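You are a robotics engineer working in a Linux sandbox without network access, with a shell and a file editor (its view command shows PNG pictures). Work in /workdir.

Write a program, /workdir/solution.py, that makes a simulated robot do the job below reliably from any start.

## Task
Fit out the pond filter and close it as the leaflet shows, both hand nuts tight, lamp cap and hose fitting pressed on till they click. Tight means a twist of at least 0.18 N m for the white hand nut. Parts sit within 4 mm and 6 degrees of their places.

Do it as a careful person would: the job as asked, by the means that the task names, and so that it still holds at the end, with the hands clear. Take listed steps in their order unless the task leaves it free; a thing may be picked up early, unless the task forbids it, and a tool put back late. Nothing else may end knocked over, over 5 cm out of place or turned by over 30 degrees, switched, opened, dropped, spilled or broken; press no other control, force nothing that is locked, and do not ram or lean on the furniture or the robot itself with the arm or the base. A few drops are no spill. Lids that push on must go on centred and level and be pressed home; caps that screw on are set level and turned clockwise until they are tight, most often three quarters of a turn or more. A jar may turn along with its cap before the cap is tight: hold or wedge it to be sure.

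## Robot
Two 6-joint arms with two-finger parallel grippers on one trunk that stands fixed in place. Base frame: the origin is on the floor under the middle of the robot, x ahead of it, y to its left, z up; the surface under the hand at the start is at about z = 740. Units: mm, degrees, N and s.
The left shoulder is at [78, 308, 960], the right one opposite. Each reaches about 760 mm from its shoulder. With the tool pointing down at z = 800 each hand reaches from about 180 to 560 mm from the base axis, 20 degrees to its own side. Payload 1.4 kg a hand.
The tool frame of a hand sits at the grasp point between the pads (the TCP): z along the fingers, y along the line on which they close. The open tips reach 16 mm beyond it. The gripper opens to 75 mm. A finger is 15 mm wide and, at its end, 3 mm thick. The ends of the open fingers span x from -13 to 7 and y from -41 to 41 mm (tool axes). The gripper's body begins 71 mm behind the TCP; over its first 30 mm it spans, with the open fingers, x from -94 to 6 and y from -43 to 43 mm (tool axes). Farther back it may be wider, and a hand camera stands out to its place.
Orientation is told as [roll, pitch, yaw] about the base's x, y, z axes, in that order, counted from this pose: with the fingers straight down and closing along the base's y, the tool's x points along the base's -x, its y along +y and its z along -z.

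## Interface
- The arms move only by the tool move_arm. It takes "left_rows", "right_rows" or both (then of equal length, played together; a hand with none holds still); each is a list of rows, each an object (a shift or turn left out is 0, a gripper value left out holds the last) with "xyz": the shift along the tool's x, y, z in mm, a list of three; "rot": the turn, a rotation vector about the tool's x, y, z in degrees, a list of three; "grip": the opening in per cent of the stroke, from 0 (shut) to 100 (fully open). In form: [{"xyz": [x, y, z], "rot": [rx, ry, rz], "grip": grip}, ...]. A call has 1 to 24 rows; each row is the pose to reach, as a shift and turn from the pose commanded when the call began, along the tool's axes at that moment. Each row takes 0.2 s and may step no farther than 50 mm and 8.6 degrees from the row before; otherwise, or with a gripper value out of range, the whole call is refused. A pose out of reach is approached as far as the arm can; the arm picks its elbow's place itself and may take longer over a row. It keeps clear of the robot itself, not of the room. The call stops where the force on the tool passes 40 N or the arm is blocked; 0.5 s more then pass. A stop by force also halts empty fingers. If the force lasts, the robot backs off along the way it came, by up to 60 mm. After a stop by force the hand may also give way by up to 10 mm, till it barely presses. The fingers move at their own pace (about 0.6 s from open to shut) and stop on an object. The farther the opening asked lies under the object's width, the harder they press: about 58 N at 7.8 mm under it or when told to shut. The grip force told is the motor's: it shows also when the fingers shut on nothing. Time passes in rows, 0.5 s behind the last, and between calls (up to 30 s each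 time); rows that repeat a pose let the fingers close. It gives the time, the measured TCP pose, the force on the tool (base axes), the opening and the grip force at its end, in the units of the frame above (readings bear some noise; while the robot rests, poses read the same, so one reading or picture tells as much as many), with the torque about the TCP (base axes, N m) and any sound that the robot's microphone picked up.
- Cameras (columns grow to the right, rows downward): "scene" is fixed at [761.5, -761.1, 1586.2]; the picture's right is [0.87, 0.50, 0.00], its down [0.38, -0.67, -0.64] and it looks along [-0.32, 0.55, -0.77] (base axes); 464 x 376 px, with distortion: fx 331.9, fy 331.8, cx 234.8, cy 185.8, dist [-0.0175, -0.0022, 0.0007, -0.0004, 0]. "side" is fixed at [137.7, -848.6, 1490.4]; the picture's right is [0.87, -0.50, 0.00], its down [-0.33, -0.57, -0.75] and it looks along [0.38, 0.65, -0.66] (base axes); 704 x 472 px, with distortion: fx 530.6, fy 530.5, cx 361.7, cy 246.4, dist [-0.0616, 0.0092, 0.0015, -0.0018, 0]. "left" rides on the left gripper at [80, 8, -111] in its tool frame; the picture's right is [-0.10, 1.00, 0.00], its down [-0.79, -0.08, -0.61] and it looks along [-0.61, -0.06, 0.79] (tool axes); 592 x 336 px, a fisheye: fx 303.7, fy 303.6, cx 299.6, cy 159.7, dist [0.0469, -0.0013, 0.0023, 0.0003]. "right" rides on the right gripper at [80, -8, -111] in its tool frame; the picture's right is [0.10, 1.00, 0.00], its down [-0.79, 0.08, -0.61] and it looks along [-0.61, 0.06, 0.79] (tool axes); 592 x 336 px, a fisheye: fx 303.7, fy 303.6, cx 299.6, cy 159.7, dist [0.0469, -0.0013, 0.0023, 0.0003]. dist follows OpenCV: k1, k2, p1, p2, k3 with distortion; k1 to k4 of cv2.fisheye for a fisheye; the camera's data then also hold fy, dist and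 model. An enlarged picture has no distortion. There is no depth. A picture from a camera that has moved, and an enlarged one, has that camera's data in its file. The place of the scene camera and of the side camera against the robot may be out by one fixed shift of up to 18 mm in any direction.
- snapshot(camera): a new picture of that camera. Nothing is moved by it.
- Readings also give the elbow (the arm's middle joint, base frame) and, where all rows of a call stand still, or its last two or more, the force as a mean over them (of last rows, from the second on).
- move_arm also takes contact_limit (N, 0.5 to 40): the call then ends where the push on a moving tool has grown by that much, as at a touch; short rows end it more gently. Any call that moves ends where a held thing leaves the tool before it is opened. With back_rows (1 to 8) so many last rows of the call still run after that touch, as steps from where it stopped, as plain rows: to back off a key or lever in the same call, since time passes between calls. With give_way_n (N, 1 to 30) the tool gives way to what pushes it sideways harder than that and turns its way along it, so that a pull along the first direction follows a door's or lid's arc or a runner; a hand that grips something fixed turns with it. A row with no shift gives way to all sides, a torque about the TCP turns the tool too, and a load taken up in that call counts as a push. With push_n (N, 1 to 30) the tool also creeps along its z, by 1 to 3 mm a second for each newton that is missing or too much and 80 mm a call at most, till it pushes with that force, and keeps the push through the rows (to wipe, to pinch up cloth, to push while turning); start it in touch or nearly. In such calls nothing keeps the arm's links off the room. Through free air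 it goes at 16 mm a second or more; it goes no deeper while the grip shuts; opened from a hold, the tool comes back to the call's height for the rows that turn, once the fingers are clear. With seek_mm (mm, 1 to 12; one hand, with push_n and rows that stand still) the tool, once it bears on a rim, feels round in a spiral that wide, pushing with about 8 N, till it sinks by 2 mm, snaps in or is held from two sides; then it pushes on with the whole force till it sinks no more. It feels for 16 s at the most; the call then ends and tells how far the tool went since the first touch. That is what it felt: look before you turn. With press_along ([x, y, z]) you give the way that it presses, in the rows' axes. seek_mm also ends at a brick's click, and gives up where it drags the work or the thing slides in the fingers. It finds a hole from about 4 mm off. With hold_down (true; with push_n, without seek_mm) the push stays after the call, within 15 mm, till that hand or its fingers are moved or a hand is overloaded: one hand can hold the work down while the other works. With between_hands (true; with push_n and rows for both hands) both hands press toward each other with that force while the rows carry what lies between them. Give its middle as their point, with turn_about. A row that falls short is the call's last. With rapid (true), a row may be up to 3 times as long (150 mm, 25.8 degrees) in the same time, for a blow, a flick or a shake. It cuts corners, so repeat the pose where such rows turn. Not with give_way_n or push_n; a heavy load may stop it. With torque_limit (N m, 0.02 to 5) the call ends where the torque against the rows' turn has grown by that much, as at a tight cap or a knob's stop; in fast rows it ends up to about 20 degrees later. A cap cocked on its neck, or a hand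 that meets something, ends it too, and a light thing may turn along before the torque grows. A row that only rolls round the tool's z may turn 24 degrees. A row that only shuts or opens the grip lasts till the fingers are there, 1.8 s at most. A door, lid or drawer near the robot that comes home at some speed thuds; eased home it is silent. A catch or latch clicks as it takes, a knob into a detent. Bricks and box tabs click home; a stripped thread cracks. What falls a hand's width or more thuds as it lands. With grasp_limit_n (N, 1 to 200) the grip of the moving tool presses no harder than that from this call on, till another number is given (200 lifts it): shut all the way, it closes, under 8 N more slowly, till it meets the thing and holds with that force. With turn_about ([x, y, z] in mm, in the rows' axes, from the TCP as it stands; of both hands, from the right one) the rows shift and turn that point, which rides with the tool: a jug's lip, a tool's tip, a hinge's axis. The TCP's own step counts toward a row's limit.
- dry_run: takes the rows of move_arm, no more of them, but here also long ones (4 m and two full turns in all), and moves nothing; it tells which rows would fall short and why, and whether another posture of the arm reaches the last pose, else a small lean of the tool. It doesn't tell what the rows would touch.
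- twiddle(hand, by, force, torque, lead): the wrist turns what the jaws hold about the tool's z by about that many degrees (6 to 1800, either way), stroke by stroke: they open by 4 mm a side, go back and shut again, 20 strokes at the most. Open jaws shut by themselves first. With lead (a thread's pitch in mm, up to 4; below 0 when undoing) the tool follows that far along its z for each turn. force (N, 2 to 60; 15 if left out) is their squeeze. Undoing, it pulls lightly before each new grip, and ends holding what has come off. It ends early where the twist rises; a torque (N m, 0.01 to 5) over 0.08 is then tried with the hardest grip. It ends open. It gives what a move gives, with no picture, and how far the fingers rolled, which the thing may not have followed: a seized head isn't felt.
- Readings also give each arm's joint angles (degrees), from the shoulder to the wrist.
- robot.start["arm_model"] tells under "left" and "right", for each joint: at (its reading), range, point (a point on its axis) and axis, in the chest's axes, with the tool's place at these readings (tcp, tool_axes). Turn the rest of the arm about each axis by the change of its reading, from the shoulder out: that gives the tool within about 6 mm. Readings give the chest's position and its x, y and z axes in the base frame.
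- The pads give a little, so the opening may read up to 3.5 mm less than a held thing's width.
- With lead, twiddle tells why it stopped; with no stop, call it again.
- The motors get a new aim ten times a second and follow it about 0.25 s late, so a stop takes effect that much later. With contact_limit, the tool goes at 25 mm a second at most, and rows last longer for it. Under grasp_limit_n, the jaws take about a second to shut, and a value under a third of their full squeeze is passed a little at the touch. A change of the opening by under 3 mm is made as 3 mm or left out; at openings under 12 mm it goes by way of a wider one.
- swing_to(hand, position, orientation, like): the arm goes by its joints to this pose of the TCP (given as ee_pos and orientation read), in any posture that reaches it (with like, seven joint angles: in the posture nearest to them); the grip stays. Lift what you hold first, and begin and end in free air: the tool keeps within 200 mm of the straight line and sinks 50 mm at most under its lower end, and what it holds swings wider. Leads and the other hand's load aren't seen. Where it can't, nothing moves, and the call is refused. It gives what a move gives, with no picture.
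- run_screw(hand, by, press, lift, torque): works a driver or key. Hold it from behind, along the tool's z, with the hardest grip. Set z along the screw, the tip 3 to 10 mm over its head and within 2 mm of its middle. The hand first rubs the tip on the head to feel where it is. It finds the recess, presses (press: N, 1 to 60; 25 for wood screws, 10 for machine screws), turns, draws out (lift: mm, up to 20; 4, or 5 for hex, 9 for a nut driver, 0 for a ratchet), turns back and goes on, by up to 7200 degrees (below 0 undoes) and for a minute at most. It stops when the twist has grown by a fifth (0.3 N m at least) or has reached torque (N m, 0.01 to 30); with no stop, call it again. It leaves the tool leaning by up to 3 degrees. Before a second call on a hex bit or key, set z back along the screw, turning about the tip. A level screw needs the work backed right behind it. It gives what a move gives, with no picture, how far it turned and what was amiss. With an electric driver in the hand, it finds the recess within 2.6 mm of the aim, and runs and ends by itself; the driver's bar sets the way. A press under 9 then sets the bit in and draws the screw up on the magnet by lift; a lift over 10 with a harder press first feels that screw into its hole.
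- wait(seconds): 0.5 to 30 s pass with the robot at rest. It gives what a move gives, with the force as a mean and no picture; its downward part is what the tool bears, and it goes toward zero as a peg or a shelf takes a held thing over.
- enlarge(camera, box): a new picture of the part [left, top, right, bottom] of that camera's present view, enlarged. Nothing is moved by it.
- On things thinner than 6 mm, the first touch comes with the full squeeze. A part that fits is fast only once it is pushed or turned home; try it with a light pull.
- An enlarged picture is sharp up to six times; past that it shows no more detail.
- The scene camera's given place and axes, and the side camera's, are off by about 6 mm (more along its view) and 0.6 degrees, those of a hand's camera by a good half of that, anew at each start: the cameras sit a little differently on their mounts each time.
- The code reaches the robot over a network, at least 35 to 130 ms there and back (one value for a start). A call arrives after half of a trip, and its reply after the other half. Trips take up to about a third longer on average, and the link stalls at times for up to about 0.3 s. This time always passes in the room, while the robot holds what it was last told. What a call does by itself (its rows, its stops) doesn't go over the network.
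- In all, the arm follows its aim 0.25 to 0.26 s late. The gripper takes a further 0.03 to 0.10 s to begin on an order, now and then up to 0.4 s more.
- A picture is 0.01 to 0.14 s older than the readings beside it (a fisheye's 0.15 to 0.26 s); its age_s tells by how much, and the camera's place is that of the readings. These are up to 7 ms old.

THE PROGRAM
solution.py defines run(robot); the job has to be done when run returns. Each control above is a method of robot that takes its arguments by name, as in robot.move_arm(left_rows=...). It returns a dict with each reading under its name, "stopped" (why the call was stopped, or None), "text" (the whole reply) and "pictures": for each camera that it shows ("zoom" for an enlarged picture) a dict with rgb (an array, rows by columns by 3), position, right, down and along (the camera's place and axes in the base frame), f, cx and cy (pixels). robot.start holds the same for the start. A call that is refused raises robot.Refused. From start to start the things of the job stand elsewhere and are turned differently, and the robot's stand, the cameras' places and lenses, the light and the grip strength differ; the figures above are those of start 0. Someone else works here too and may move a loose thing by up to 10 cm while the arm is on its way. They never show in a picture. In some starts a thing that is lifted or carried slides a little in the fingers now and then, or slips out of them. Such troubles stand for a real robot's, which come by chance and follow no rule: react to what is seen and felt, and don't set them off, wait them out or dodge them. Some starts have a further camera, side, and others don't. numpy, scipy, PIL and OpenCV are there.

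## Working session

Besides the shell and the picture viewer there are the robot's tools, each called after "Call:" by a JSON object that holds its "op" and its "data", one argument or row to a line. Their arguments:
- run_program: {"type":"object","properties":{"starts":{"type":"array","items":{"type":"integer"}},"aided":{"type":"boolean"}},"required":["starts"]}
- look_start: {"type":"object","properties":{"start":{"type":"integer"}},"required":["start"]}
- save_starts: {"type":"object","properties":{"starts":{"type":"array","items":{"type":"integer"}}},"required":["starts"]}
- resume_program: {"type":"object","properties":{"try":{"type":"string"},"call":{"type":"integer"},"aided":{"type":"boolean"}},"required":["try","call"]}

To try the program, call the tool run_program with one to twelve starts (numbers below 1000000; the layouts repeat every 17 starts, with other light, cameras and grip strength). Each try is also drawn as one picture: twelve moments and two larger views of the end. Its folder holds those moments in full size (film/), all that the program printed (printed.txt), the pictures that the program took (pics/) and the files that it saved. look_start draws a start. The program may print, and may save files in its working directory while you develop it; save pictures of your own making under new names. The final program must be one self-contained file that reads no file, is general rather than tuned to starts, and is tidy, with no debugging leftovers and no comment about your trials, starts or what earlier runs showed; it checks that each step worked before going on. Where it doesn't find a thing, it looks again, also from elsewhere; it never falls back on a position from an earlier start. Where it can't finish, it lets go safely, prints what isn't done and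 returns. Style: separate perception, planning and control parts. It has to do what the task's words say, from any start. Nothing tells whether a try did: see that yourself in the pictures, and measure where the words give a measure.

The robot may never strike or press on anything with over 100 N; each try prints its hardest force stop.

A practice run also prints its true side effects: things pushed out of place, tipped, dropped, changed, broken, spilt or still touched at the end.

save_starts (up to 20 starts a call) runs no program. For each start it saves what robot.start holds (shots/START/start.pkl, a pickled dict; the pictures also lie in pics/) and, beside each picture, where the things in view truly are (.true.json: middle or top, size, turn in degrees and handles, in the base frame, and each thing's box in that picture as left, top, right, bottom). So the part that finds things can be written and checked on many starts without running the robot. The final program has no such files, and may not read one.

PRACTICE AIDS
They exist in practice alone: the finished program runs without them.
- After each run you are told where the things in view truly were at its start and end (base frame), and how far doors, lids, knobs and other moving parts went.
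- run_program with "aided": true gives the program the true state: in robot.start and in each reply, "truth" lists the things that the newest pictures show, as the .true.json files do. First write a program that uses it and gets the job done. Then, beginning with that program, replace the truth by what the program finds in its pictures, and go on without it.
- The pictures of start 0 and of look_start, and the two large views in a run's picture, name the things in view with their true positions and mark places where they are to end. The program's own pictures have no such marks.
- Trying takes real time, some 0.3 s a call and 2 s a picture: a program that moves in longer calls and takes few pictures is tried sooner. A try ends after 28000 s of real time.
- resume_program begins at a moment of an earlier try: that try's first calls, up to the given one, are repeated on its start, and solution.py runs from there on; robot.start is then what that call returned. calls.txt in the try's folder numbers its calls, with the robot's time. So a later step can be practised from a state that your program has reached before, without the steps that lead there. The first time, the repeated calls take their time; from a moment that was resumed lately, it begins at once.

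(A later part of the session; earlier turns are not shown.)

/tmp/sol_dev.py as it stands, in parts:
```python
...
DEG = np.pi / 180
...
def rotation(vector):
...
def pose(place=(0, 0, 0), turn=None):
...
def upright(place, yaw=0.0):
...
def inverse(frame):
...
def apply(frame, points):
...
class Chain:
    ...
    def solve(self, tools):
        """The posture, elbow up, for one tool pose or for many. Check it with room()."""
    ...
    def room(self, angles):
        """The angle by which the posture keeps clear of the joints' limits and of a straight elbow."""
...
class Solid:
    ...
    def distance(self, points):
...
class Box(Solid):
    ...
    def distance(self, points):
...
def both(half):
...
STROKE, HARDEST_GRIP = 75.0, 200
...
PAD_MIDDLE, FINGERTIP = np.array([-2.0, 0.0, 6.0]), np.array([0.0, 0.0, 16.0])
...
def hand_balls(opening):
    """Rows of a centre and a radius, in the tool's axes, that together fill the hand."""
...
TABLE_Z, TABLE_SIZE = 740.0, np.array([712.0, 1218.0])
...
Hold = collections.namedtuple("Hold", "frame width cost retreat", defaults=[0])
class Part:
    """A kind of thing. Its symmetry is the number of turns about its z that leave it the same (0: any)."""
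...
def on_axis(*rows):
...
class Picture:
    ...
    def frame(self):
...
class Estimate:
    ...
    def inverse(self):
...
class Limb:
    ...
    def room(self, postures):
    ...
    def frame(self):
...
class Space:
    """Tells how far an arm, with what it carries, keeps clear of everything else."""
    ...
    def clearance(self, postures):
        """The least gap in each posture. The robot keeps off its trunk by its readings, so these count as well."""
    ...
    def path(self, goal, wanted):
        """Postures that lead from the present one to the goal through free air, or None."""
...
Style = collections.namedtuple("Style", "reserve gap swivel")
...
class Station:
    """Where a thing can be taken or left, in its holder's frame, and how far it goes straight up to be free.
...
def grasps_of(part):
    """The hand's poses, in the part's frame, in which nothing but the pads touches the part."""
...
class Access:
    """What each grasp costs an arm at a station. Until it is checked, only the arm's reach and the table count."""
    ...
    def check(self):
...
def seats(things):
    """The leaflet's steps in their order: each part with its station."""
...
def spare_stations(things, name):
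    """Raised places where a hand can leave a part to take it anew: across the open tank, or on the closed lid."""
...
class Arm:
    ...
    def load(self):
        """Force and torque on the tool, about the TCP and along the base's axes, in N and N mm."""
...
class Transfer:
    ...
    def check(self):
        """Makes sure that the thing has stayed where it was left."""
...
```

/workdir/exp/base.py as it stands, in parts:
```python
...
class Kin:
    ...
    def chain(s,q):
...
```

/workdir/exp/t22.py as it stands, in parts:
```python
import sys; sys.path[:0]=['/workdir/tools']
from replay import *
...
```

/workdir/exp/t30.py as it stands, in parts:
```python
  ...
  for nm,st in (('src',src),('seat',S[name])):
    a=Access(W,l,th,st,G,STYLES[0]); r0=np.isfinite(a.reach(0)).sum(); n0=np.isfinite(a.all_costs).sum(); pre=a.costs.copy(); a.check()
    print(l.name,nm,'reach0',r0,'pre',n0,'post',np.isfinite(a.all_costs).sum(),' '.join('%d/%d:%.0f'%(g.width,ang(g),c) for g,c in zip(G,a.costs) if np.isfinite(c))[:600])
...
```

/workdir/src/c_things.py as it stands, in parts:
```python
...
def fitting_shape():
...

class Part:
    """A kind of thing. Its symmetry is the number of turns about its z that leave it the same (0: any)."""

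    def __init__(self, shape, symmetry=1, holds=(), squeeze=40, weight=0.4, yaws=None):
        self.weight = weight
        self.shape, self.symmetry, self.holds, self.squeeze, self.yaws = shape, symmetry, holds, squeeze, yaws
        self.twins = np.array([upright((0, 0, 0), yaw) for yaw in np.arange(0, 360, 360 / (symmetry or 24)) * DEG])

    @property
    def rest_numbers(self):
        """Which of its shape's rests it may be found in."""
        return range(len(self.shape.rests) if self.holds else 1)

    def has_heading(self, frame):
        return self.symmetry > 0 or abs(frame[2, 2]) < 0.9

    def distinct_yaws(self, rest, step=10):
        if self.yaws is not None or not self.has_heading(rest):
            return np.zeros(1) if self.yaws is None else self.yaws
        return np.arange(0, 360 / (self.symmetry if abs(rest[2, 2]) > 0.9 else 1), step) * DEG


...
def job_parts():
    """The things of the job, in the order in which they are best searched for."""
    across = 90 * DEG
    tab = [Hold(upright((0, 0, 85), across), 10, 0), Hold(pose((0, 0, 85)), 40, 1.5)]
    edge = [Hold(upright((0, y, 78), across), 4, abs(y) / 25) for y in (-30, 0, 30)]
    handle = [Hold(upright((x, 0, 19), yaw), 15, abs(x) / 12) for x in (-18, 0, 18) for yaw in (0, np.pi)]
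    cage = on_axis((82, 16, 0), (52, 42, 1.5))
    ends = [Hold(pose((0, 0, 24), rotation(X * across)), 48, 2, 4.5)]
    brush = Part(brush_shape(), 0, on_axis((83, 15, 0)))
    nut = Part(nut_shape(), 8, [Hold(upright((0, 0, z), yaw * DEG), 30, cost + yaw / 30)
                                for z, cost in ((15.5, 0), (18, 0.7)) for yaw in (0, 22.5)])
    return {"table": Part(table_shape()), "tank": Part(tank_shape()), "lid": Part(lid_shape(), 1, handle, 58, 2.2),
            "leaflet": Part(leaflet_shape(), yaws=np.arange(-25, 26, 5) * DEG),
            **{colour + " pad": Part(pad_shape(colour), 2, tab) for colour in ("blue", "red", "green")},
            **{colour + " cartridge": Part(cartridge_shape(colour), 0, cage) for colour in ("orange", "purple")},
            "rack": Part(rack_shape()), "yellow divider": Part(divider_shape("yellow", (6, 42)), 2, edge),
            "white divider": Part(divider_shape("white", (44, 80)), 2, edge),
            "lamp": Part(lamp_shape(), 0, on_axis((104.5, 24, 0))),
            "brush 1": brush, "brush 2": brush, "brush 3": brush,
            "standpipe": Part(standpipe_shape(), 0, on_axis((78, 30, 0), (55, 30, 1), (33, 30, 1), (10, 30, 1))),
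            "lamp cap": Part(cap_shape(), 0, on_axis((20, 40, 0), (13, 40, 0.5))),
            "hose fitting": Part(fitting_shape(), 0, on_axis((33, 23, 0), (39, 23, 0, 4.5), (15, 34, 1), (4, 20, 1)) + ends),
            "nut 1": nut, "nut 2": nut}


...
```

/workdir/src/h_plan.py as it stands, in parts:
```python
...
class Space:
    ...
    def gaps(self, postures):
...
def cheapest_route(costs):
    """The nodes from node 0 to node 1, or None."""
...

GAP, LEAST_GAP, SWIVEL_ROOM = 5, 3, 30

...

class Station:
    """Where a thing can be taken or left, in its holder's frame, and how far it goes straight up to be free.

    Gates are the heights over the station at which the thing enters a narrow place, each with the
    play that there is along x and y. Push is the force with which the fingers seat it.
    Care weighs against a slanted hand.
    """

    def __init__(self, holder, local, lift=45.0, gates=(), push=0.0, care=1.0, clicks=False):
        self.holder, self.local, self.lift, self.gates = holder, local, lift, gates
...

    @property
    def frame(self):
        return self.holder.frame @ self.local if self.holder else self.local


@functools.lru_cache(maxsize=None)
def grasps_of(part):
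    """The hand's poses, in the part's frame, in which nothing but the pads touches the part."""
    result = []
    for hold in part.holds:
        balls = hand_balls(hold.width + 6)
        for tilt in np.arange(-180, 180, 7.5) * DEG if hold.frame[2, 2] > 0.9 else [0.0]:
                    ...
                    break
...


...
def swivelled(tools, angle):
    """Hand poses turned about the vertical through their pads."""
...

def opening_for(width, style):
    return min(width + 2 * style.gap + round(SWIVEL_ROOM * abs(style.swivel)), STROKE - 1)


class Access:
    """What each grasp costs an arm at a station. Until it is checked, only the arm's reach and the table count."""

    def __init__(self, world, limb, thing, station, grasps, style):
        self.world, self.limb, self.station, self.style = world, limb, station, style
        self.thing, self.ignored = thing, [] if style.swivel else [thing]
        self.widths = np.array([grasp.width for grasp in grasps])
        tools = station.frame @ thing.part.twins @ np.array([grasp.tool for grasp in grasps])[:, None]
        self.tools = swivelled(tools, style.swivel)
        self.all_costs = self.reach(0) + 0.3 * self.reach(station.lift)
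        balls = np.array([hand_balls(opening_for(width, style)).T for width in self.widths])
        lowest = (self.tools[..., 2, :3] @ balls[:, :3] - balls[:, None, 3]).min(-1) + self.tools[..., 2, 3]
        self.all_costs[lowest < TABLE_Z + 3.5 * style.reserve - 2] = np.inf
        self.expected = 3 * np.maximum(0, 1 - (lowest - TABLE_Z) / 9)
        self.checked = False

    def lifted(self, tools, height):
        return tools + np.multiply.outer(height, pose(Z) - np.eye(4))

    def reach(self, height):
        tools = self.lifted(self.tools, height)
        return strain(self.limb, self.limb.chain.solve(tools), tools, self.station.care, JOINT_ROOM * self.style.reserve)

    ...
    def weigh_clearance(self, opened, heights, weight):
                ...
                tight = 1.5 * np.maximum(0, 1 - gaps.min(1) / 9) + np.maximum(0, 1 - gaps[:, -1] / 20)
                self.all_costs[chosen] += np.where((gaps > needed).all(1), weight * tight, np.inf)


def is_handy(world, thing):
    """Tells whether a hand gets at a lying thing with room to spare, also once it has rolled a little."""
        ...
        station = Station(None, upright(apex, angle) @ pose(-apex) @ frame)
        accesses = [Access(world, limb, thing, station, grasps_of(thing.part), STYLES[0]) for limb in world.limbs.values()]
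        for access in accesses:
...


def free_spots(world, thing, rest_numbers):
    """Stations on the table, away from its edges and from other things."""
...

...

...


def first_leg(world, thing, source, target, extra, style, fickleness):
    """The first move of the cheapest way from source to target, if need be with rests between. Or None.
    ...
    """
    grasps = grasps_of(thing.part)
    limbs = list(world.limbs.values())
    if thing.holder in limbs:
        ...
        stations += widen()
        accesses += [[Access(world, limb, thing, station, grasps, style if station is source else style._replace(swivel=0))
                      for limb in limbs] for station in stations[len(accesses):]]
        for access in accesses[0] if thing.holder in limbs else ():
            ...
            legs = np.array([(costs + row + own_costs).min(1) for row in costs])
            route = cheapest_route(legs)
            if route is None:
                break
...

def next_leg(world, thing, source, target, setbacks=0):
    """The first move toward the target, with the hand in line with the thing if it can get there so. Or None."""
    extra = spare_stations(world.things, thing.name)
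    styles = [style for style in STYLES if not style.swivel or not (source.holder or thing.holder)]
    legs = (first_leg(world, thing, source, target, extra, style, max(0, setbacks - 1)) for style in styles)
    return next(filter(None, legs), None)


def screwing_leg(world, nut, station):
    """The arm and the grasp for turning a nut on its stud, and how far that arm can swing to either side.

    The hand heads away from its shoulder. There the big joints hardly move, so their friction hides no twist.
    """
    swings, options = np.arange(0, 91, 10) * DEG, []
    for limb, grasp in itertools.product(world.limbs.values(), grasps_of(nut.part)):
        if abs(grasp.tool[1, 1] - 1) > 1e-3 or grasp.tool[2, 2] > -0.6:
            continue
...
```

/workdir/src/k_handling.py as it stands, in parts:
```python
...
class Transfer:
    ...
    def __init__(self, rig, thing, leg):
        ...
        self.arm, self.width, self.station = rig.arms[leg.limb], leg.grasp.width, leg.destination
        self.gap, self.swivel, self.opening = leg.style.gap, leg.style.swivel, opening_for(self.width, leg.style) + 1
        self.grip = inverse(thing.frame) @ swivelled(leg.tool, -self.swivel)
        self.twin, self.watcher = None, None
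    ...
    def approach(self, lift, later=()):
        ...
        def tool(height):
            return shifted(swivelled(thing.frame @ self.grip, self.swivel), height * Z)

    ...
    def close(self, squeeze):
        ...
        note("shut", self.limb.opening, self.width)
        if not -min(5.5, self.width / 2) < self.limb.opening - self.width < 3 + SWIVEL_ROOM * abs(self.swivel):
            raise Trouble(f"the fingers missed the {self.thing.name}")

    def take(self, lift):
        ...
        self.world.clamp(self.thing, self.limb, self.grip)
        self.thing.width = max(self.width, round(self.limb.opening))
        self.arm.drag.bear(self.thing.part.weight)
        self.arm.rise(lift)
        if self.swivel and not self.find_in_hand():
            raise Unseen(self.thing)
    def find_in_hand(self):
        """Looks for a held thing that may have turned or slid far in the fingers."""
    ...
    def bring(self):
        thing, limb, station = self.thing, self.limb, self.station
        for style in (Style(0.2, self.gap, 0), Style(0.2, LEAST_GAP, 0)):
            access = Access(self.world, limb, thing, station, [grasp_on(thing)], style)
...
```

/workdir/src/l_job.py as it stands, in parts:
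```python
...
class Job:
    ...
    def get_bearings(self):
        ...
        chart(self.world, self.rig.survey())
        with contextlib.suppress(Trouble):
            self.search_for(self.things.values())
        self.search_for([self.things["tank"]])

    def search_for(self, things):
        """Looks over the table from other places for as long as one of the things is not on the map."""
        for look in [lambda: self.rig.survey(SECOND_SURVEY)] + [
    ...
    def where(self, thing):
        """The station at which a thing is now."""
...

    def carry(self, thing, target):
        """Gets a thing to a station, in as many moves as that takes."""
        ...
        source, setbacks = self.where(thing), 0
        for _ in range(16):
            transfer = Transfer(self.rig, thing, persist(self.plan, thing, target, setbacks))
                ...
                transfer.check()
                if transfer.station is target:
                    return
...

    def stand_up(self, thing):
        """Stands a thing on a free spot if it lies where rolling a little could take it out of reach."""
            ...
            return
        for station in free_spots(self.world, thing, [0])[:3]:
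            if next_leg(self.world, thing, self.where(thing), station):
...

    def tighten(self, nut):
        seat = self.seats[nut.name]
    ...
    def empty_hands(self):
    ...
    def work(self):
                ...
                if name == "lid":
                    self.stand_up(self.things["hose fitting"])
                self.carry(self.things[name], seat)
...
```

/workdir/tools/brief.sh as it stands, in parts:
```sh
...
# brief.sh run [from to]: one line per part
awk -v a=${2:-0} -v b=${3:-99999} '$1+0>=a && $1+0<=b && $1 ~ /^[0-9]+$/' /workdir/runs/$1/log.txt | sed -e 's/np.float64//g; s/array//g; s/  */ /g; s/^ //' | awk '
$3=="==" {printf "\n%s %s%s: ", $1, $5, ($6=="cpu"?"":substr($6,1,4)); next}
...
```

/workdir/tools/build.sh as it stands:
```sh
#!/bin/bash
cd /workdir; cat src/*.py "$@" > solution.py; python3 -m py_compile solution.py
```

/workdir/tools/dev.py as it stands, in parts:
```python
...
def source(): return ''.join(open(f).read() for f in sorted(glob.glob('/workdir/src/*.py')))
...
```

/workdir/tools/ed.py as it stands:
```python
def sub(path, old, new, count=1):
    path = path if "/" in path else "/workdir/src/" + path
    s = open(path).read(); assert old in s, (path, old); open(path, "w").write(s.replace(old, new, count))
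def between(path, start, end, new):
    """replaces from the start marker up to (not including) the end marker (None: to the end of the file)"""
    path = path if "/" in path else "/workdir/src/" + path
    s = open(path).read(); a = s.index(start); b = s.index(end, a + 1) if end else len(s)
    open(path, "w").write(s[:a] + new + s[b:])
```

```bash
cd /workdir; cat > exp/t52.py <<'EOF'
import sys,glob,time; sys.path[:0]=['/workdir/exp']
from t48 import *
np.set_printoptions(precision=0,suppress=True,linewidth=200)
rng=np.random.default_rng(0)
R=Rotation.random(60000,random_state=1).as_matrix(); R=R[R[:,2,2]<-0.3]
for f in ('032_start46/state_480','032_start46/state_1072','032_start44/state_493','032_start38/state_509'):
    W=load('/workdir/runs/'+f+'.pkl'); th=W.things['hose fitting']; c=apply(th.frame,Z*22); ax=th.frame[:3,2]; print(f,c,'axis heading',np.degrees(np.arctan2(ax[1],ax[0])).round())
    for l in W.limbs.values():
      for op,h in ((2,10),(34,10)):
        T=np.tile(np.eye(4),(len(R),1,1)); T[:,:3,:3]=R; T[:,:3,3]=np.r_[c[:2],TABLE_Z+h]-R@FINGERTIP
        q=l.chain.solve(T); ok=l.room(q)>2*DEG; T,q=T[ok],q[ok]
        g=np.concatenate([Space(W,l,op,[th],False,True).clearance(x) for x in np.array_split(q,len(q)//200+1)]) if len(q) else np.zeros(0); T,q=T[g>1],q[g>1]
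        if len(T)==0: print('  ',l.name,op,'reach',ok.sum(),'none'); continue
        lean=np.degrees(np.arccos(-T[:,2,2])); lat=np.degrees(np.arcsin(T[:,2,1])); close=(np.degrees(np.arctan2(T[:,1,1],T[:,0,1])-np.arctan2(ax[1],ax[0])))%180
        P=lambda x:np.percentile(x,[0,25,50,75,100])
        print('  ',l.name,op,'reach',ok.sum(),'free',len(T),'lean',P(lean),'|lat|',P(abs(lat)),'close-axis',P(close),'J6',P(q[:,5]/DEG),'gap',P(g[g>1]))
EOF
timeout 580 python3 exp/t52.py
```

```text
032_start46/state_480 [595.  21. 755.] axis heading 132.0
   left 2 reach 3620 free 75 lean [18. 28. 34. 40. 53.] |lat| [ 0. 10. 17. 28. 39.] close-axis [  1.  21.  38.  49. 177.] J6 [-116.  -98.  -82.  -68.   66.] gap [1. 3. 5. 7. 8.]
   left 34 reach 3620 free 46 lean [18. 26. 32. 39. 53.] |lat| [ 0.  6. 11. 16. 26.] close-axis [ 4. 37. 43. 51. 64.] J6 [-116. -102.  -96.   16.   66.] gap [1. 2. 3. 4. 5.]
   right 2 reach 3231 free 58 lean [28. 38. 49. 53. 69.] |lat| [ 0. 19. 29. 34. 65.] close-axis [  1.  30.  64. 113. 179.] J6 [-49.  -6.  24.  77. 113.] gap [1. 2. 4. 5. 7.]
   right 34 reach 3231 free 13 lean [28. 36. 44. 47. 52.] |lat| [ 0.  1.  7. 12. 23.] close-axis [19. 34. 40. 52. 74.] J6 [-49. -45. -35.  97. 113.] gap [1. 2. 3. 3. 5.]
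032_start46/state_1072 [577.  11. 756.] axis heading 110.0
   left 2 reach 3895 free 6 lean [31. 34. 41. 43. 47.] |lat| [21. 23. 26. 29. 31.] close-axis [34. 39. 40. 42. 49.] J6 [-83. -75. -74. -74. -71.] gap [3. 4. 4. 4. 6.]
   left 34 reach 3895 none
   right 2 reach 3748 free 37 lean [33. 44. 56. 62. 69.] |lat| [ 7. 27. 48. 58. 67.] close-axis [  6.  26.  86. 135. 178.] J6 [-16.  18.  28.  70. 102.] gap [1. 2. 4. 5. 6.]
   right 34 reach 3748 none
032_start44/state_493 [ 246. -184.  756.] axis heading 156.0
   left 2 reach 5685 free 82 lean [ 7. 14. 18. 21. 27.] |lat| [ 0.  3.  6. 11. 23.] close-axis [  0.  14.  25.  36. 179.] J6 [ -2.  14.  26.  35. 109.] gap [1. 5. 7. 8. 9.]
   left 34 reach 5685 free 80 lean [ 7. 14. 18. 20. 27.] |lat| [ 0.  3.  5. 11. 23.] close-axis [  0.  14.  24.  35. 179.] J6 [ -2.  14.  26.  34. 109.] gap [1. 3. 5. 7. 9.]
   right 2 reach 11455 free 636 lean [ 1. 21. 33. 39. 69.] |lat| [ 0.  5. 10. 17. 58.] close-axis [  0.  19.  33.  48. 180.] J6 [-118.  -57.   69.   94.  114.] gap [ 1.  5.  6.  7. 10.]
   right 34 reach 11455 free 509 lean [ 1. 18. 30. 36. 54.] |lat| [ 0.  3.  8. 12. 26.] close-axis [  1.  20.  32.  43. 180.] J6 [-118.  -65.   72.   95.  114.] gap [ 1.  3.  4.  6. 10.]
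032_start38/state_509 [624. -73. 756.] axis heading -164.0
   left 2 reach 1921 free 8 lean [33. 39. 50. 52. 55.] |lat| [ 3.  9. 19. 36. 39.] close-axis [  2.  98. 143. 166. 177.] J6 [-117.  -93.  -25.   37.   54.] gap [1. 1. 3. 4. 5.]
   left 34 reach 1921 free 3 lean [51. 51. 52. 52. 53.] |lat| [ 3.  5.  7.  9. 10.] close-axis [  2.   2.   2.  90. 177.] J6 [33. 34. 35. 38. 42.] gap [2. 2. 2. 3. 4.]
   right 2 reach 3632 free 271 lean [15. 32. 40. 48. 69.] |lat| [ 0. 13. 23. 34. 66.] close-axis [  1.  66. 114. 154. 180.] J6 [-88. -15.  33.  79. 111.] gap [1. 4. 5. 6. 9.]
   right 34 reach 3632 free 121 lean [15. 26. 34. 41. 52.] |lat| [ 0.  7. 12. 18. 27.] close-axis [  1. 124. 144. 160. 180.] J6 [-81. -46. -20.  94. 111.] gap [1. 2. 3. 4. 6.]
```

```bash
cd /workdir; cat > exp/t53.py <<'EOF'
import sys,glob,time; sys.path[:0]=['/workdir/exp']
from t48 import *
np.set_printoptions(precision=1,suppress=True,linewidth=200)
R=Rotation.random(400000,random_state=1).as_matrix(); R=R[(R[:,2,2]<-0.3)&(abs(R[:,2,1])<0.55)]
def search(W,th,F,N=4):
    rng=np.random.default_rng(0); out=[]
    for l in W.limbs.values():
        n=len(R); zs=rng.uniform(2,44,n); ret=rng.uniform(0,9,n)
        T=np.tile(np.eye(4),(n,1,1)); T[:,:3,:3]=R; T[:,:3,3]=F[:3,3]+zs[:,None]*F[:3,2]-np.einsum('nab,nb->na',R,PAD_MIDDLE+ret[:,None]*Z)
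        sw=np.degrees(np.arcsin(abs(T[:,:3,1]@F[:3,2])))
        q=l.chain.solve(T); ok=(l.room(q)>2*DEG)&(sw<55); T,q,zs,ret,sw=[x[ok] for x in (T,q,zs,ret,sw)]
        left=np.ones(len(T),bool)
        for op in (28,32,36,40,46,52,60):
            B=hand_balls(op); B=B[B[:,2]>-30]
            P=np.einsum('nab,mb->nma',T[left,:3,:3],B[:,:3])+T[left,None,:3,3]
            d=(th.shape.distance(apply(inverse(F),P.reshape(-1,3))).reshape(len(P),-1)-B[:,3]).min(1)
            idx=np.flatnonzero(left)[d>2.5]; left[idx]=False
            if len(idx)==0: continue
            sp=Space(W,l,op,[th],False,True)
            g=np.concatenate([sp.clearance(x) for x in np.array_split(q[idx],len(idx)//200+1)])
            for i,gi in zip(idx[g>0.5],g[g>0.5]): out.append((round(gi,1),l.name,op,round(zs[i]),round(ret[i]),round(sw[i]),'lean',round(np.degrees(np.arccos(-T[i,2,2]))),np.degrees(q[i]).round()))
    return out
if __name__=='__main__':
  for f in sys.argv[1:]:
    W=load('/workdir/runs/'+f+'.pkl'); th=W.things['hose fitting']; out=search(W,th,th.frame); print(f,len(out))
    for lim in (15,30,40,55):
        o=sorted([x for x in out if x[5]<=lim],key=lambda x:-x[0]); print(' swivel<=',lim,len(o))
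        for x in o[:3]: print('   ',*x)
EOF
timeout 580 python3 exp/t53.py 032_start46/state_480 032_start46/state_1072 032_start44/state_493 032_start38/state_509
```

```text
032_start46/state_480 110
 swivel<= 15 15
    4.4 right 40 9 8 2 lean 33 [ 22.  71. -41.  29.  13.  68.]
    3.8 right 46 4 9 4 lean 27 [ 26.  75. -53.  41.   1.  66.]
    3.6 right 46 6 7 15 lean 32 [ 21.  76. -50.  37.  18.  80.]
 swivel<= 30 63
    9.5 left 46 9 8 28 lean 51 [-19.  72. -42.  28. -43.  46.]
    9.5 left 46 6 8 26 lean 39 [-23.  77. -56.  42. -28.  45.]
    8.8 left 46 7 5 28 lean 51 [-19.  72. -41.  26. -42.  45.]
 swivel<= 40 90
    9.5 left 46 9 8 28 lean 51 [-19.  72. -42.  28. -43.  46.]
    9.5 left 46 6 8 26 lean 39 [-23.  77. -56.  42. -28.  45.]
    8.8 left 46 7 5 28 lean 51 [-19.  72. -41.  26. -42.  45.]
 swivel<= 55 110
    9.5 left 46 9 8 28 lean 51 [-19.  72. -42.  28. -43.  46.]
    9.5 left 46 6 8 26 lean 39 [-23.  77. -56.  42. -28.  45.]
    8.9 right 46 8 9 50 lean 52 [ 20.  75. -47.  29.  44. -47.]
032_start46/state_1072 23
 swivel<= 15 21
    6.3 right 40 6 8 3 lean 39 [ 17.  75. -43.  36.  33.  84.]
    4.6 right 40 9 8 4 lean 42 [ 17.  73. -37.  29.  35.  84.]
    4.0 right 40 3 5 2 lean 42 [ 16.  75. -41.  32.  36.  81.]
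 swivel<= 30 23
    6.3 right 40 6 8 3 lean 39 [ 17.  75. -43.  36.  33.  84.]
    4.6 right 40 9 8 4 lean 42 [ 17.  73. -37.  29.  35.  84.]
    4.0 right 40 3 5 2 lean 42 [ 16.  75. -41.  32.  36.  81.]
 swivel<= 40 23
    6.3 right 40 6 8 3 lean 39 [ 17.  75. -43.  36.  33.  84.]
    4.6 right 40 9 8 4 lean 42 [ 17.  73. -37.  29.  35.  84.]
    4.0 right 40 3 5 2 lean 42 [ 16.  75. -41.  32.  36.  81.]
 swivel<= 55 23
    6.3 right 40 6 8 3 lean 39 [ 17.  75. -43.  36.  33.  84.]
    4.6 right 40 9 8 4 lean 42 [ 17.  73. -37.  29.  35.  84.]
    4.0 right 40 3 5 2 lean 42 [ 16.  75. -41.  32.  36.  81.]
032_start44/state_493 738
 swivel<= 15 3
    1.9 right 32 39 9 4 lean 18 [15. 11. 65.  4. 15. 40.]
    1.9 right 46 40 9 12 lean 22 [11. 12. 68.  1. 19. 45.]
    1.9 right 46 38 7 14 lean 18 [15.  9. 69. -0. 14. 51.]
 swivel<= 30 61
    5.5 right 46 24 8 27 lean 26 [ 3. 21. 58. 11. 26. 48.]
    5.1 left 46 9 1 18 lean 5 [-71.  74. -55.  74.  -3. 113.]
    4.8 left 46 3 7 20 lean 1 [-72.  68. -43.  65.  -0. 111.]
 swivel<= 40 307
    8.6 right 40 13 8 37 lean 33 [  14.   11.   61.   19.   33. -110.]
    8.3 right 52 22 8 38 lean 38 [-4. 35. 46. 27. 34. 51.]
    8.3 right 52 26 5 38 lean 39 [-2. 38. 44. 31. 33. 55.]
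 swivel<= 55 738
    13.3 right 52 21 9 48 lean 32 [-3. 28. 53. 21. 30. 68.]
    13.2 right 52 24 9 43 lean 28 [ 1. 26. 53. 22. 26. 66.]
    12.1 right 60 24 7 51 lean 5 [17. 11. 61. 16.  5. 93.]
032_start38/state_509 183
 swivel<= 15 37
    6.1 right 46 2 6 15 lean 42 [ 16.  70. -39.  21.  21.  -6.]
    5.8 right 46 4 8 8 lean 39 [ 16.  74. -48.  31.  21.  -1.]
    4.6 right 46 24 8 15 lean 32 [ 18.  77. -57.  43.  17. -10.]
 swivel<= 30 108
    8.6 right 52 3 4 27 lean 36 [ 18.  77. -56.  37.  17. -21.]
    7.1 right 40 13 7 22 lean 39 [ 17.  69. -39.  26.  19. -15.]
    7.0 right 40 13 7 22 lean 35 [ 18.  73. -50.  35.  16. -16.]
 swivel<= 40 158
    9.3 right 52 3 5 37 lean 40 [ 17.  76. -54.  36.  25. -30.]
    9.1 right 52 11 9 34 lean 41 [ 16.  71. -43.  29.  26. -27.]
    8.6 right 52 3 4 27 lean 36 [ 18.  77. -56.  37.  17. -21.]
 swivel<= 55 183
    9.5 right 60 12 8 43 lean 38 [ 17.  74. -51.  37.  24. -37.]
    9.3 right 52 3 5 37 lean 40 [ 17.  76. -54.  36.  25. -30.]
    9.1 right 52 11 9 34 lean 41 [ 16.  71. -43.  29.  26. -27.]
```

```bash
cd /workdir; cat > exp/t54.py <<'EOF'
import sys,glob,time; sys.path[:0]=['/workdir/exp']
from t48 import *
import dev
across=90*DEG
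def ends(r): return [Hold(pose((0, 0, 24), rotation(X * across)), 48, 2, r)]
ST=[Style(0.5,3,0)]+[Style(0.5,3,s*DEG) for z in (10,20,30,40) for s in both(z)]
def report(W,th,F,lift=45):
    G=grasps_of(th.part); out=[]
    for i,st in enumerate(ST):
        A=[Access(W,l,th,Station(None,F,lift),G,st) for l in W.limbs.values()]
        for a in A: a.check()
        out.append(sum(int(np.isfinite(a.costs).sum()) for a in A))
    return ''.join('%x'%min(o,15) if o else '.' for o in out)
if __name__=='__main__':
  for f in ('032_start46/state_480','032_start46/state_1072','032_start44/state_493','032_start38/state_509'):
    W=load('/workdir/runs/'+f+'.pkl'); th=W.things['hose fitting']; shape=th.part.shape; print(f,th.frame[:3,3].round())
    for nm,extra in [(h,on_axis(h)) for h in ((5,20,3,7),(2,20,3,7),(10,34,3,7),(15,34,3,7),(20,34,3,7),(30,23,3,7),(42,23,3,7))]+[('ends',ends(8))]:
        th.part=Part(shape,0,extra); r=[report(W,th,th.frame),report(W,th,th.frame,20)]
        th.part.twins=np.array([upright((0,0,0),y) for y in np.arange(0,360,5)*DEG]); print('  ',nm,len(grasps_of(th.part)),r,report(W,th,th.frame),flush=True)
EOF
timeout 580 python3 exp/t54.py
```

```text
032_start46/state_480 [609.   5. 760.]
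   (5, 20, 3, 7) 9 ['.........', '.........'] .........
   (2, 20, 3, 7) 15 ['.........', '.........'] .........
   (10, 34, 3, 7) 48 ['.11......', '.111.2.2.'] 222....2.
   (15, 34, 3, 7) 48 ['..1......', '1111.....'] 111......
   (20, 34, 3, 7) 48 ['.........', '.......1.'] .........
   (30, 23, 3, 7) 23 ['.........', '.........'] .........
   (42, 23, 3, 7) 32 ['.........', '.........'] .........
   ends 1 ['.........', '.........'] .........
032_start46/state_1072 [585.  -9. 760.]
   (5, 20, 3, 7) 9 ['.........', '.........'] .........
   (2, 20, 3, 7) 15 ['.1.1.....', '.1.1.....'] 11.1.....
   (10, 34, 3, 7) 48 ['.........', '.........'] .........
   (15, 34, 3, 7) 48 ['.........', '.........'] .........
   (20, 34, 3, 7) 48 ['.........', '.........'] .........
   (30, 23, 3, 7) 23 ['.........', '.........'] .........
   (42, 23, 3, 7) 32 ['.........', '.........'] .........
   ends 1 ['.........', '.........'] .........
032_start44/state_493 [ 265. -192.  761.]
   (5, 20, 3, 7) 9 ['.........', '.........'] .......1.
   (2, 20, 3, 7) 15 ['.........', '.........'] .......12
   (10, 34, 3, 7) 48 ['....1113.', '....11.2.'] ....1118.
   (15, 34, 3, 7) 48 ['.......4.', '.......5.'] .......7.
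   (20, 34, 3, 7) 48 ['.....1.2.', '.......3.'] .....1.7.
   (30, 23, 3, 7) 23 ['.........', '.........'] .........
   (42, 23, 3, 7) 32 ['.........', '.........'] .........
   ends 1 ['....1....', '....1....'] ..1.1....
032_start38/state_509 [645. -67. 760.]
   (5, 20, 3, 7) 9 ['.........', '.........'] .........
   (2, 20, 3, 7) 15 ['.........', '.........'] .........
   (10, 34, 3, 7) 48 ['..2.2.3.2', '2.2.2.3.2'] ..3.3.3.3
   (15, 34, 3, 7) 48 ['..1.2.3.2', '1.2.1.3.2'] ..2.3.3.3
   (20, 34, 3, 7) 48 ['..2.2.1..', '..2.2.1..'] ..2.2.2..
   (30, 23, 3, 7) 23 ['1.1......', '1.1......'] 1.1......
   (42, 23, 3, 7) 32 ['..1......', '.........'] ..1......
   ends 1 ['.........', '.........'] .........
```

```bash
cd /workdir; cat > /tmp/e2.py <<'EOF'
import sys; sys.path.insert(0,'/workdir/tools')
from ed import *
between('h_plan.py','GAP, LEAST_GAP, SWIVEL_ROOM','class Station:','''GAP, LEAST_GAP = 5, 3

Grasp = collections.namedtuple("Grasp", "tool width cost")

# How a hand comes at a thing: the share of the usual clearance that it keeps and the gap at each open finger.
# In a cramped place it may pinch with its very tips, and be swivelled out of line with the thing.
Style = collections.namedtuple("Style", "reserve gap cramped swivel", defaults=(False, 0))
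ROOMY, SNUG = Style(1, GAP), Style(0.6, LEAST_GAP)
CRAMPED = [Style(0.55, gap, True, swivel * DEG) for swivel in range(-45, 46, 9) for gap in (3, 6, 11)]
Leg = collections.namedtuple("Leg", "limb grasp tool destination style", defaults=[ROOMY])


''')
sub('h_plan.py','''def grasps_of(part):
    """The hand's poses, in the part's frame, in which nothing but the pads touches the part."""
    result = []
    for hold in part.holds:
''','''def grasps_of(part, cramped=False):
    """The hand's poses, in the part's frame, in which nothing but the pads touches the part."""
    result = []
    for hold in (*part.holds, *part.pinches * cramped):
''')
between('h_plan.py','def opening_for(width, style):','    def lifted(self','''def opening_for(width, style):
    return min(width + 2 * style.gap, STROKE - 1)


class Access:
    """What each grasp costs an arm at a station. Until it is checked, only the arm's reach and the table count."""

    def __init__(self, world, limb, thing, station, grasps, style):
        self.world, self.limb, self.station, self.style = world, limb, station, style
        self.thing, self.ignored = thing, [] if style.cramped else [thing]
        self.widths = np.array([grasp.width for grasp in grasps])
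        twins = thing.part.twins_among(72) if style.cramped else thing.part.twins
        self.tools = swivelled(station.frame @ twins @ np.array([grasp.tool for grasp in grasps])[:, None], style.swivel)
        balls = np.array([hand_balls(opening_for(width, style)).T for width in self.widths])
        lowest = (self.tools[..., 2, :3] @ balls[:, :3] - balls[:, None, 3]).min(-1) + self.tools[..., 2, 3]
        above = lowest > TABLE_Z + 3.5 * style.reserve - 2
        self.all_costs = np.full(above.shape, np.inf)
        self.all_costs[above] = self.reach(self.tools[above], 0) + 0.3 * self.reach(self.tools[above], station.lift)
        self.expected = 3 * np.maximum(0, 1 - (lowest - TABLE_Z) / 9)
        self.checked = False

''')
sub('h_plan.py','''    def reach(self, height):
        tools = self.lifted(self.tools, height)
''','''    def reach(self, tools, height):
        tools = self.lifted(tools, height)
''')
sub('h_plan.py','''                self.all_costs[chosen] += np.where(''','''                tight += 3 * self.style.cramped * np.maximum(0, 3 - gaps.min(1))
                self.all_costs[chosen] += np.where(''')
between('h_plan.py','def is_handy(world, thing):','def free_spots(','''def bother(world, thing, station, style):
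    """What the cheapest grasp at a station costs."""
    grasps, costs = grasps_of(thing.part, style.cramped), []
    for limb in world.limbs.values():
        access = Access(world, limb, thing, station, grasps, style)
        access.check()
        costs += list(access.costs + [grasp.cost for grasp in grasps])
    return min(costs) + abs(style.swivel) / (15 * DEG)


def is_handy(world, thing):
    """Tells whether a hand gets at a lying thing with room to spare, also once it has rolled a little."""
    frame = thing.frame
    apex = frame[:3, 3] + frame[:3, 2] * np.clip((TABLE_Z - frame[2, 3]) / frame[2, 2], -200, 200)
    stations = [Station(None, upright(apex, angle) @ pose(-apex) @ frame) for angle in (0, *both(30 * DEG))]
    return all(bother(world, thing, station, ROOMY) < np.inf for station in stations)


''')
sub('h_plan.py','''    grasps = grasps_of(thing.part)
    limbs''','''    grasps, later = grasps_of(thing.part, style.cramped), SNUG if style.cramped else style
    limbs''')
sub('h_plan.py','''style if station is source else style._replace(swivel=0))
                      for limb in limbs] for station''','''style if station is source else later) for limb in limbs]
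                     for station''')
sub('h_plan.py','''            route = cheapest_route(legs)
''','''            if style.cramped and target.gates:
                legs[0, 1] = np.inf
            route = cheapest_route(legs)
''')
between('h_plan.py','def next_leg(','def screwing_leg','''def next_leg(world, thing, source, target, setbacks=0):
    """The first move toward the target, in the roomiest style that gets there. Or None."""

    def styles():
        yield from (ROOMY, SNUG)
        if not (source.holder or thing.holder):
            rng = np.random.default_rng(setbacks)
            costs = {style: bother(world, thing, source, style) + rng.uniform(0, setbacks) for style in CRAMPED}
            yield from sorted((style for style in CRAMPED if costs[style] < np.inf), key=costs.get)[:5]

    extra = spare_stations(world.things, thing.name)
    legs = (first_leg(world, thing, source, target, extra, style, max(0, setbacks - 1)) for style in styles())
    return next(filter(None, legs), None)


''')
between('c_things.py','class Part:','    @property\n    def rest_numbers','''class Part:
    """A kind of thing. Its symmetry is the number of turns about its z that leave it the same (0: any).

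    Pinches are holds that are only good enough to get it out of a cramped place.
    """

    def __init__(self, shape, symmetry=1, holds=(), squeeze=40, weight=0.4, yaws=None, pinches=()):
        self.shape, self.symmetry, self.squeeze, self.weight, self.yaws = shape, symmetry, squeeze, weight, yaws
        self.holds, self.pinches, self.twins = holds, pinches, self.twins_among(24)

    def twins_among(self, count):
        """The turns that leave it the same; so many of them if it is round."""
        return np.array([upright((0, 0, 0), yaw) for yaw in np.arange(0, 360, 360 / (self.symmetry or count)) * DEG])

''')
sub('c_things.py','self.holds, self.pinches, self.twins = holds, pinches, self.twins_among(24)','self.holds, self.pinches = holds, pinches\n        self.twins = self.twins_among(24)')
sub('c_things.py','''    brush = Part(''','''    pinches = on_axis((15, 34, 1, 7), (10, 34, 2, 7), (20, 34, 2.5, 7), (30, 23, 1.5, 7), (2, 20, 2.5, 7))
    fitting = Part(fitting_shape(), 0, on_axis((33, 23, 0), (39, 23, 0, 4.5), (15, 34, 1), (4, 20, 1)) + ends,
                   pinches=pinches)
    brush = Part(''')
between('c_things.py','            "hose fitting": Part(fitting_shape()','\n\nIN_RACK','''            "hose fitting": fitting, "nut 1": nut, "nut 2": nut}
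''')
sub('k_handling.py','''        self.gap, self.swivel, self.opening = leg.style.gap, leg.style.swivel, opening_for(self.width, leg.style) + 1
        self.grip = inverse(thing.frame) @ swivelled(leg.tool, -self.swivel)''','''        self.style, self.opening = leg.style, opening_for(self.width, leg.style) + 1
        self.grip = inverse(thing.frame) @ swivelled(leg.tool, -leg.style.swivel)''')
sub('k_handling.py','self.grip, self.swivel)','self.grip, self.style.swivel)')
sub('k_handling.py','''        if not -min(5.5, self.width / 2) < self.limb.opening - self.width < 3 + SWIVEL_ROOM * abs(self.swivel):
''','''        under, over = (16, 3 + 30 * abs(self.style.swivel)) if self.style.cramped else (5.5, 3)
        if not -min(under, self.width / 2) < self.limb.opening - self.width < over:
''')
sub('k_handling.py','''        self.thing.width = max(self.width, round(self.limb.opening))
''','''        self.thing.width = np.clip(self.width, round(self.limb.opening), round(self.limb.opening) + 6)
''')
sub('k_handling.py','if self.swivel and not self.find_in_hand()','if self.style.cramped and not self.find_in_hand()')
sub('k_handling.py','(Style(0.2, self.gap, 0), Style(0.2, LEAST_GAP, 0))','(Style(0.2, min(self.style.gap, GAP)), Style(0.2, LEAST_GAP))')
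sub('l_job.py','def carry(self, thing, target):','def carry(self, thing, target, most=16):')
sub('l_job.py','for _ in range(16):','for _ in range(most):')
between('l_job.py','        for station in free_spots(self.world, thing, [0])[:3]:','    def tighten','''        with contextlib.suppress(Trouble):
            for station in free_spots(self.world, thing, [0])[:1]:
                self.carry(thing, station, 6)
        self.empty_hands()

''')
EOF
python3 /tmp/e2.py; tools/build.sh tools/hooks.py; grep -n "STYLES\|SWIVEL_ROOM\|\.gap\b" src/*.py
sed -i 's/STYLES\[0\]/ROOMY/g; s/a.reach(0)/a.reach(a.tools,0)/' exp/t30.py exp/t31.py
cat > exp/t55.py <<'EOF'
import sys,glob,time; sys.path[:0]=['/workdir/exp']
from t22 import *
for f in sys.argv[1:]:
    W=load('/workdir/runs/'+f+'.pkl'); th=W.things['hose fitting']; src=Station(None,th.frame); t0=time.time()
    c=[(round(bother(W,th,src,s),1),s.gap,round(s.swivel/DEG)) for s in CRAMPED]; print(f,sorted(x for x in c if x[0]<1e9)[:6],round(time.time()-t0))
    tg=seats(W.things)['hose fitting'] if W.things['lid'].holder else free_spots(W,th,[0])[0]
    leg=next_leg(W,th,src,tg)
    if leg: print('   ',th.route,leg.style,leg.grasp.width,apply(leg.grasp.tool,PAD_MIDDLE).round(),np.degrees(leg.limb.chain.solve(leg.tool)).round(),round(time.time()-t0),flush=True)
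    else: print('    NONE')
EOF
timeout 560 python3 exp/t55.py 032_start46/state_480 032_start46/state_1072 032_start44/state_493 032_start38/state_509 2>&1 | sed 's/np.float64//g'
```

```text
src/h_plan.py:216:    return min(width + 2 * style.gap, STROKE - 1)
src/k_handling.py:114:        for style in (Style(0.2, min(self.style.gap, GAP)), Style(0.2, LEAST_GAP)):
032_start46/state_480 [((9.7), 6, -27), ((11.2), 6, 9), ((11.2), 11, -36), ((11.3), 3, -27), ((11.5), 6, -36), ((16.4), 3, -36)] 5
    ([('left', array([258., 200., 761.]), 42), ('left', array([240., -91., 740.]), 60)], (35.3)) Style(reserve=0.55, gap=6, cramped=True, swivel=-0.47123889803846897) 34 [ 0.  0. 15.] [-21.  74. -48.  36. -33.  45.] 21
032_start46/state_1072 [((21.8), 6, 0), ((31.0), 6, -18), ((31.6), 3, -18), ((35.0), 6, -36)] 6
    ([('right', array([ 326., -188.,  760.]), 40), ('right', array([417., 194., 853.]), 67), ('left', array([452., 172., 848.]), 0)], (47.8)) Style(reserve=0.55, gap=6, cramped=True, swivel=0.0) 20 [ 4.  0. -4.] [ 14.  82. -52.  37.  44.  73.] 35
032_start44/state_493 [((7.0), 11, -45), ((9.0), 6, 27), ((9.4), 6, -36), ((9.5), 11, -36), ((13.3), 3, -36), ((13.4), 3, 27)] 13
    ([('left', array([437., 286., 761.]), 12), ('left', array([230., 125., 740.]), 52)], (24.9)) Style(reserve=0.55, gap=11, cramped=True, swivel=-0.7853981633974483) 34 [ 7.  0. 15.] [-70.  68. -43.  53.   5.  -1.] 34
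032_start38/state_509 [((7.5), 11, 27), ((7.7), 11, 18), ((7.8), 6, 18), ((7.8), 6, 27), ((8.1), 11, 36), ((8.5), 6, 36)] 3
    ([('right', array([ 441., -506.,  760.]), 35), ('right', array([ 245., -162.,  740.]), 52)], (28.8)) Style(reserve=0.55, gap=11, cramped=True, swivel=0.47123889803846897) 34 [ 6.  0. 18.] [ 18.  73. -49.  36.  18. -20.] 14
```

```bash
cd /workdir; cat > /tmp/e3.py <<'EOF'
import sys; sys.path.insert(0,'/workdir/tools')
from ed import *
sub('l_job.py','''    def carry(self, thing, target, most=16):
        """Gets a thing to a station, in as many moves as that takes."""''','''    def carry(self, thing, target, most=16, until_handy=False):
        """Gets a thing to a station in as many moves as that takes, or only as far as a place where it is handy."""''')
sub('l_job.py','''                if transfer.station is target:''','''                if transfer.station is target or (until_handy and is_handy(self.world, thing)):''')
between('l_job.py','    def stand_up(self, thing):','    def tighten','''    def fetch_early(self, thing):
        """Takes a lying thing to a free spot if rolling a little could take it out of reach. It may fail."""
        if thing.known and not is_handy(self.world, thing):
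            with contextlib.suppress(Trouble):
                for station in free_spots(self.world, thing, [0])[:1]:
                    self.carry(thing, station, 6, until_handy=True)
            self.empty_hands()

''')
sub('l_job.py','self.stand_up(','self.fetch_early(')
EOF
python3 /tmp/e3.py; tools/build.sh tools/hooks.py; cat dev.json; cp -r src backups/src_c10b; cat tools/sum.sh tools/ok.sh
```

```text
{}
#!/bin/bash
cd /workdir; for r in runs/$1*; do echo "## $r $(grep -c . $r/log.txt) $(tail -2 $r/printed.txt | tr '\n' ' ' | cut -c1-150)"; awk '/BEGIN/{b=$5" "$6} /trouble|missing|review|reply s|Error/{print $1, "[" b "]", substr($0,14,'${2:-130}')}' $r/log.txt | grep -v "torque grew" | head -${3:-12}; done
#!/bin/bash
# clicks, last twist readings and final heights
for d in runs/$1_start*; do python3 - $d <<'PY'
import sys,re
L=open(sys.argv[1]+'/log.txt').read().split('\n'); cur=''; out=[]; last=None
for i,l in enumerate(L):
    if 'BEGIN' in l: cur=l.split('BEGIN ')[1].split(' cpu')[0]
    if ' reply ' in l:
        m=re.search(r'reply (.*)',l).group(1)
        if 'torque' in m and 'nut' in cur: continue
        out.append('%s[%s]:%s'%(l.split()[0],cur,re.sub(r"None |\[|\]|'",'',m)[:50]))
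    if ' twist ' in l and ' twist ' not in L[i+1]: out.append('[%s] twist %s'%(cur,' '.join(l.split()[3:])))
    if ' left nut' in l and 'turned' in ''.join(L[i-12:i]): out.append('z'+re.search(r'\[(.*?)\]',l).group(1).split()[-1])
    if ' wake False' in l: out.append('WAKEFAIL')
print(sys.argv[1][5:],' | '.join(out))
PY
done
```

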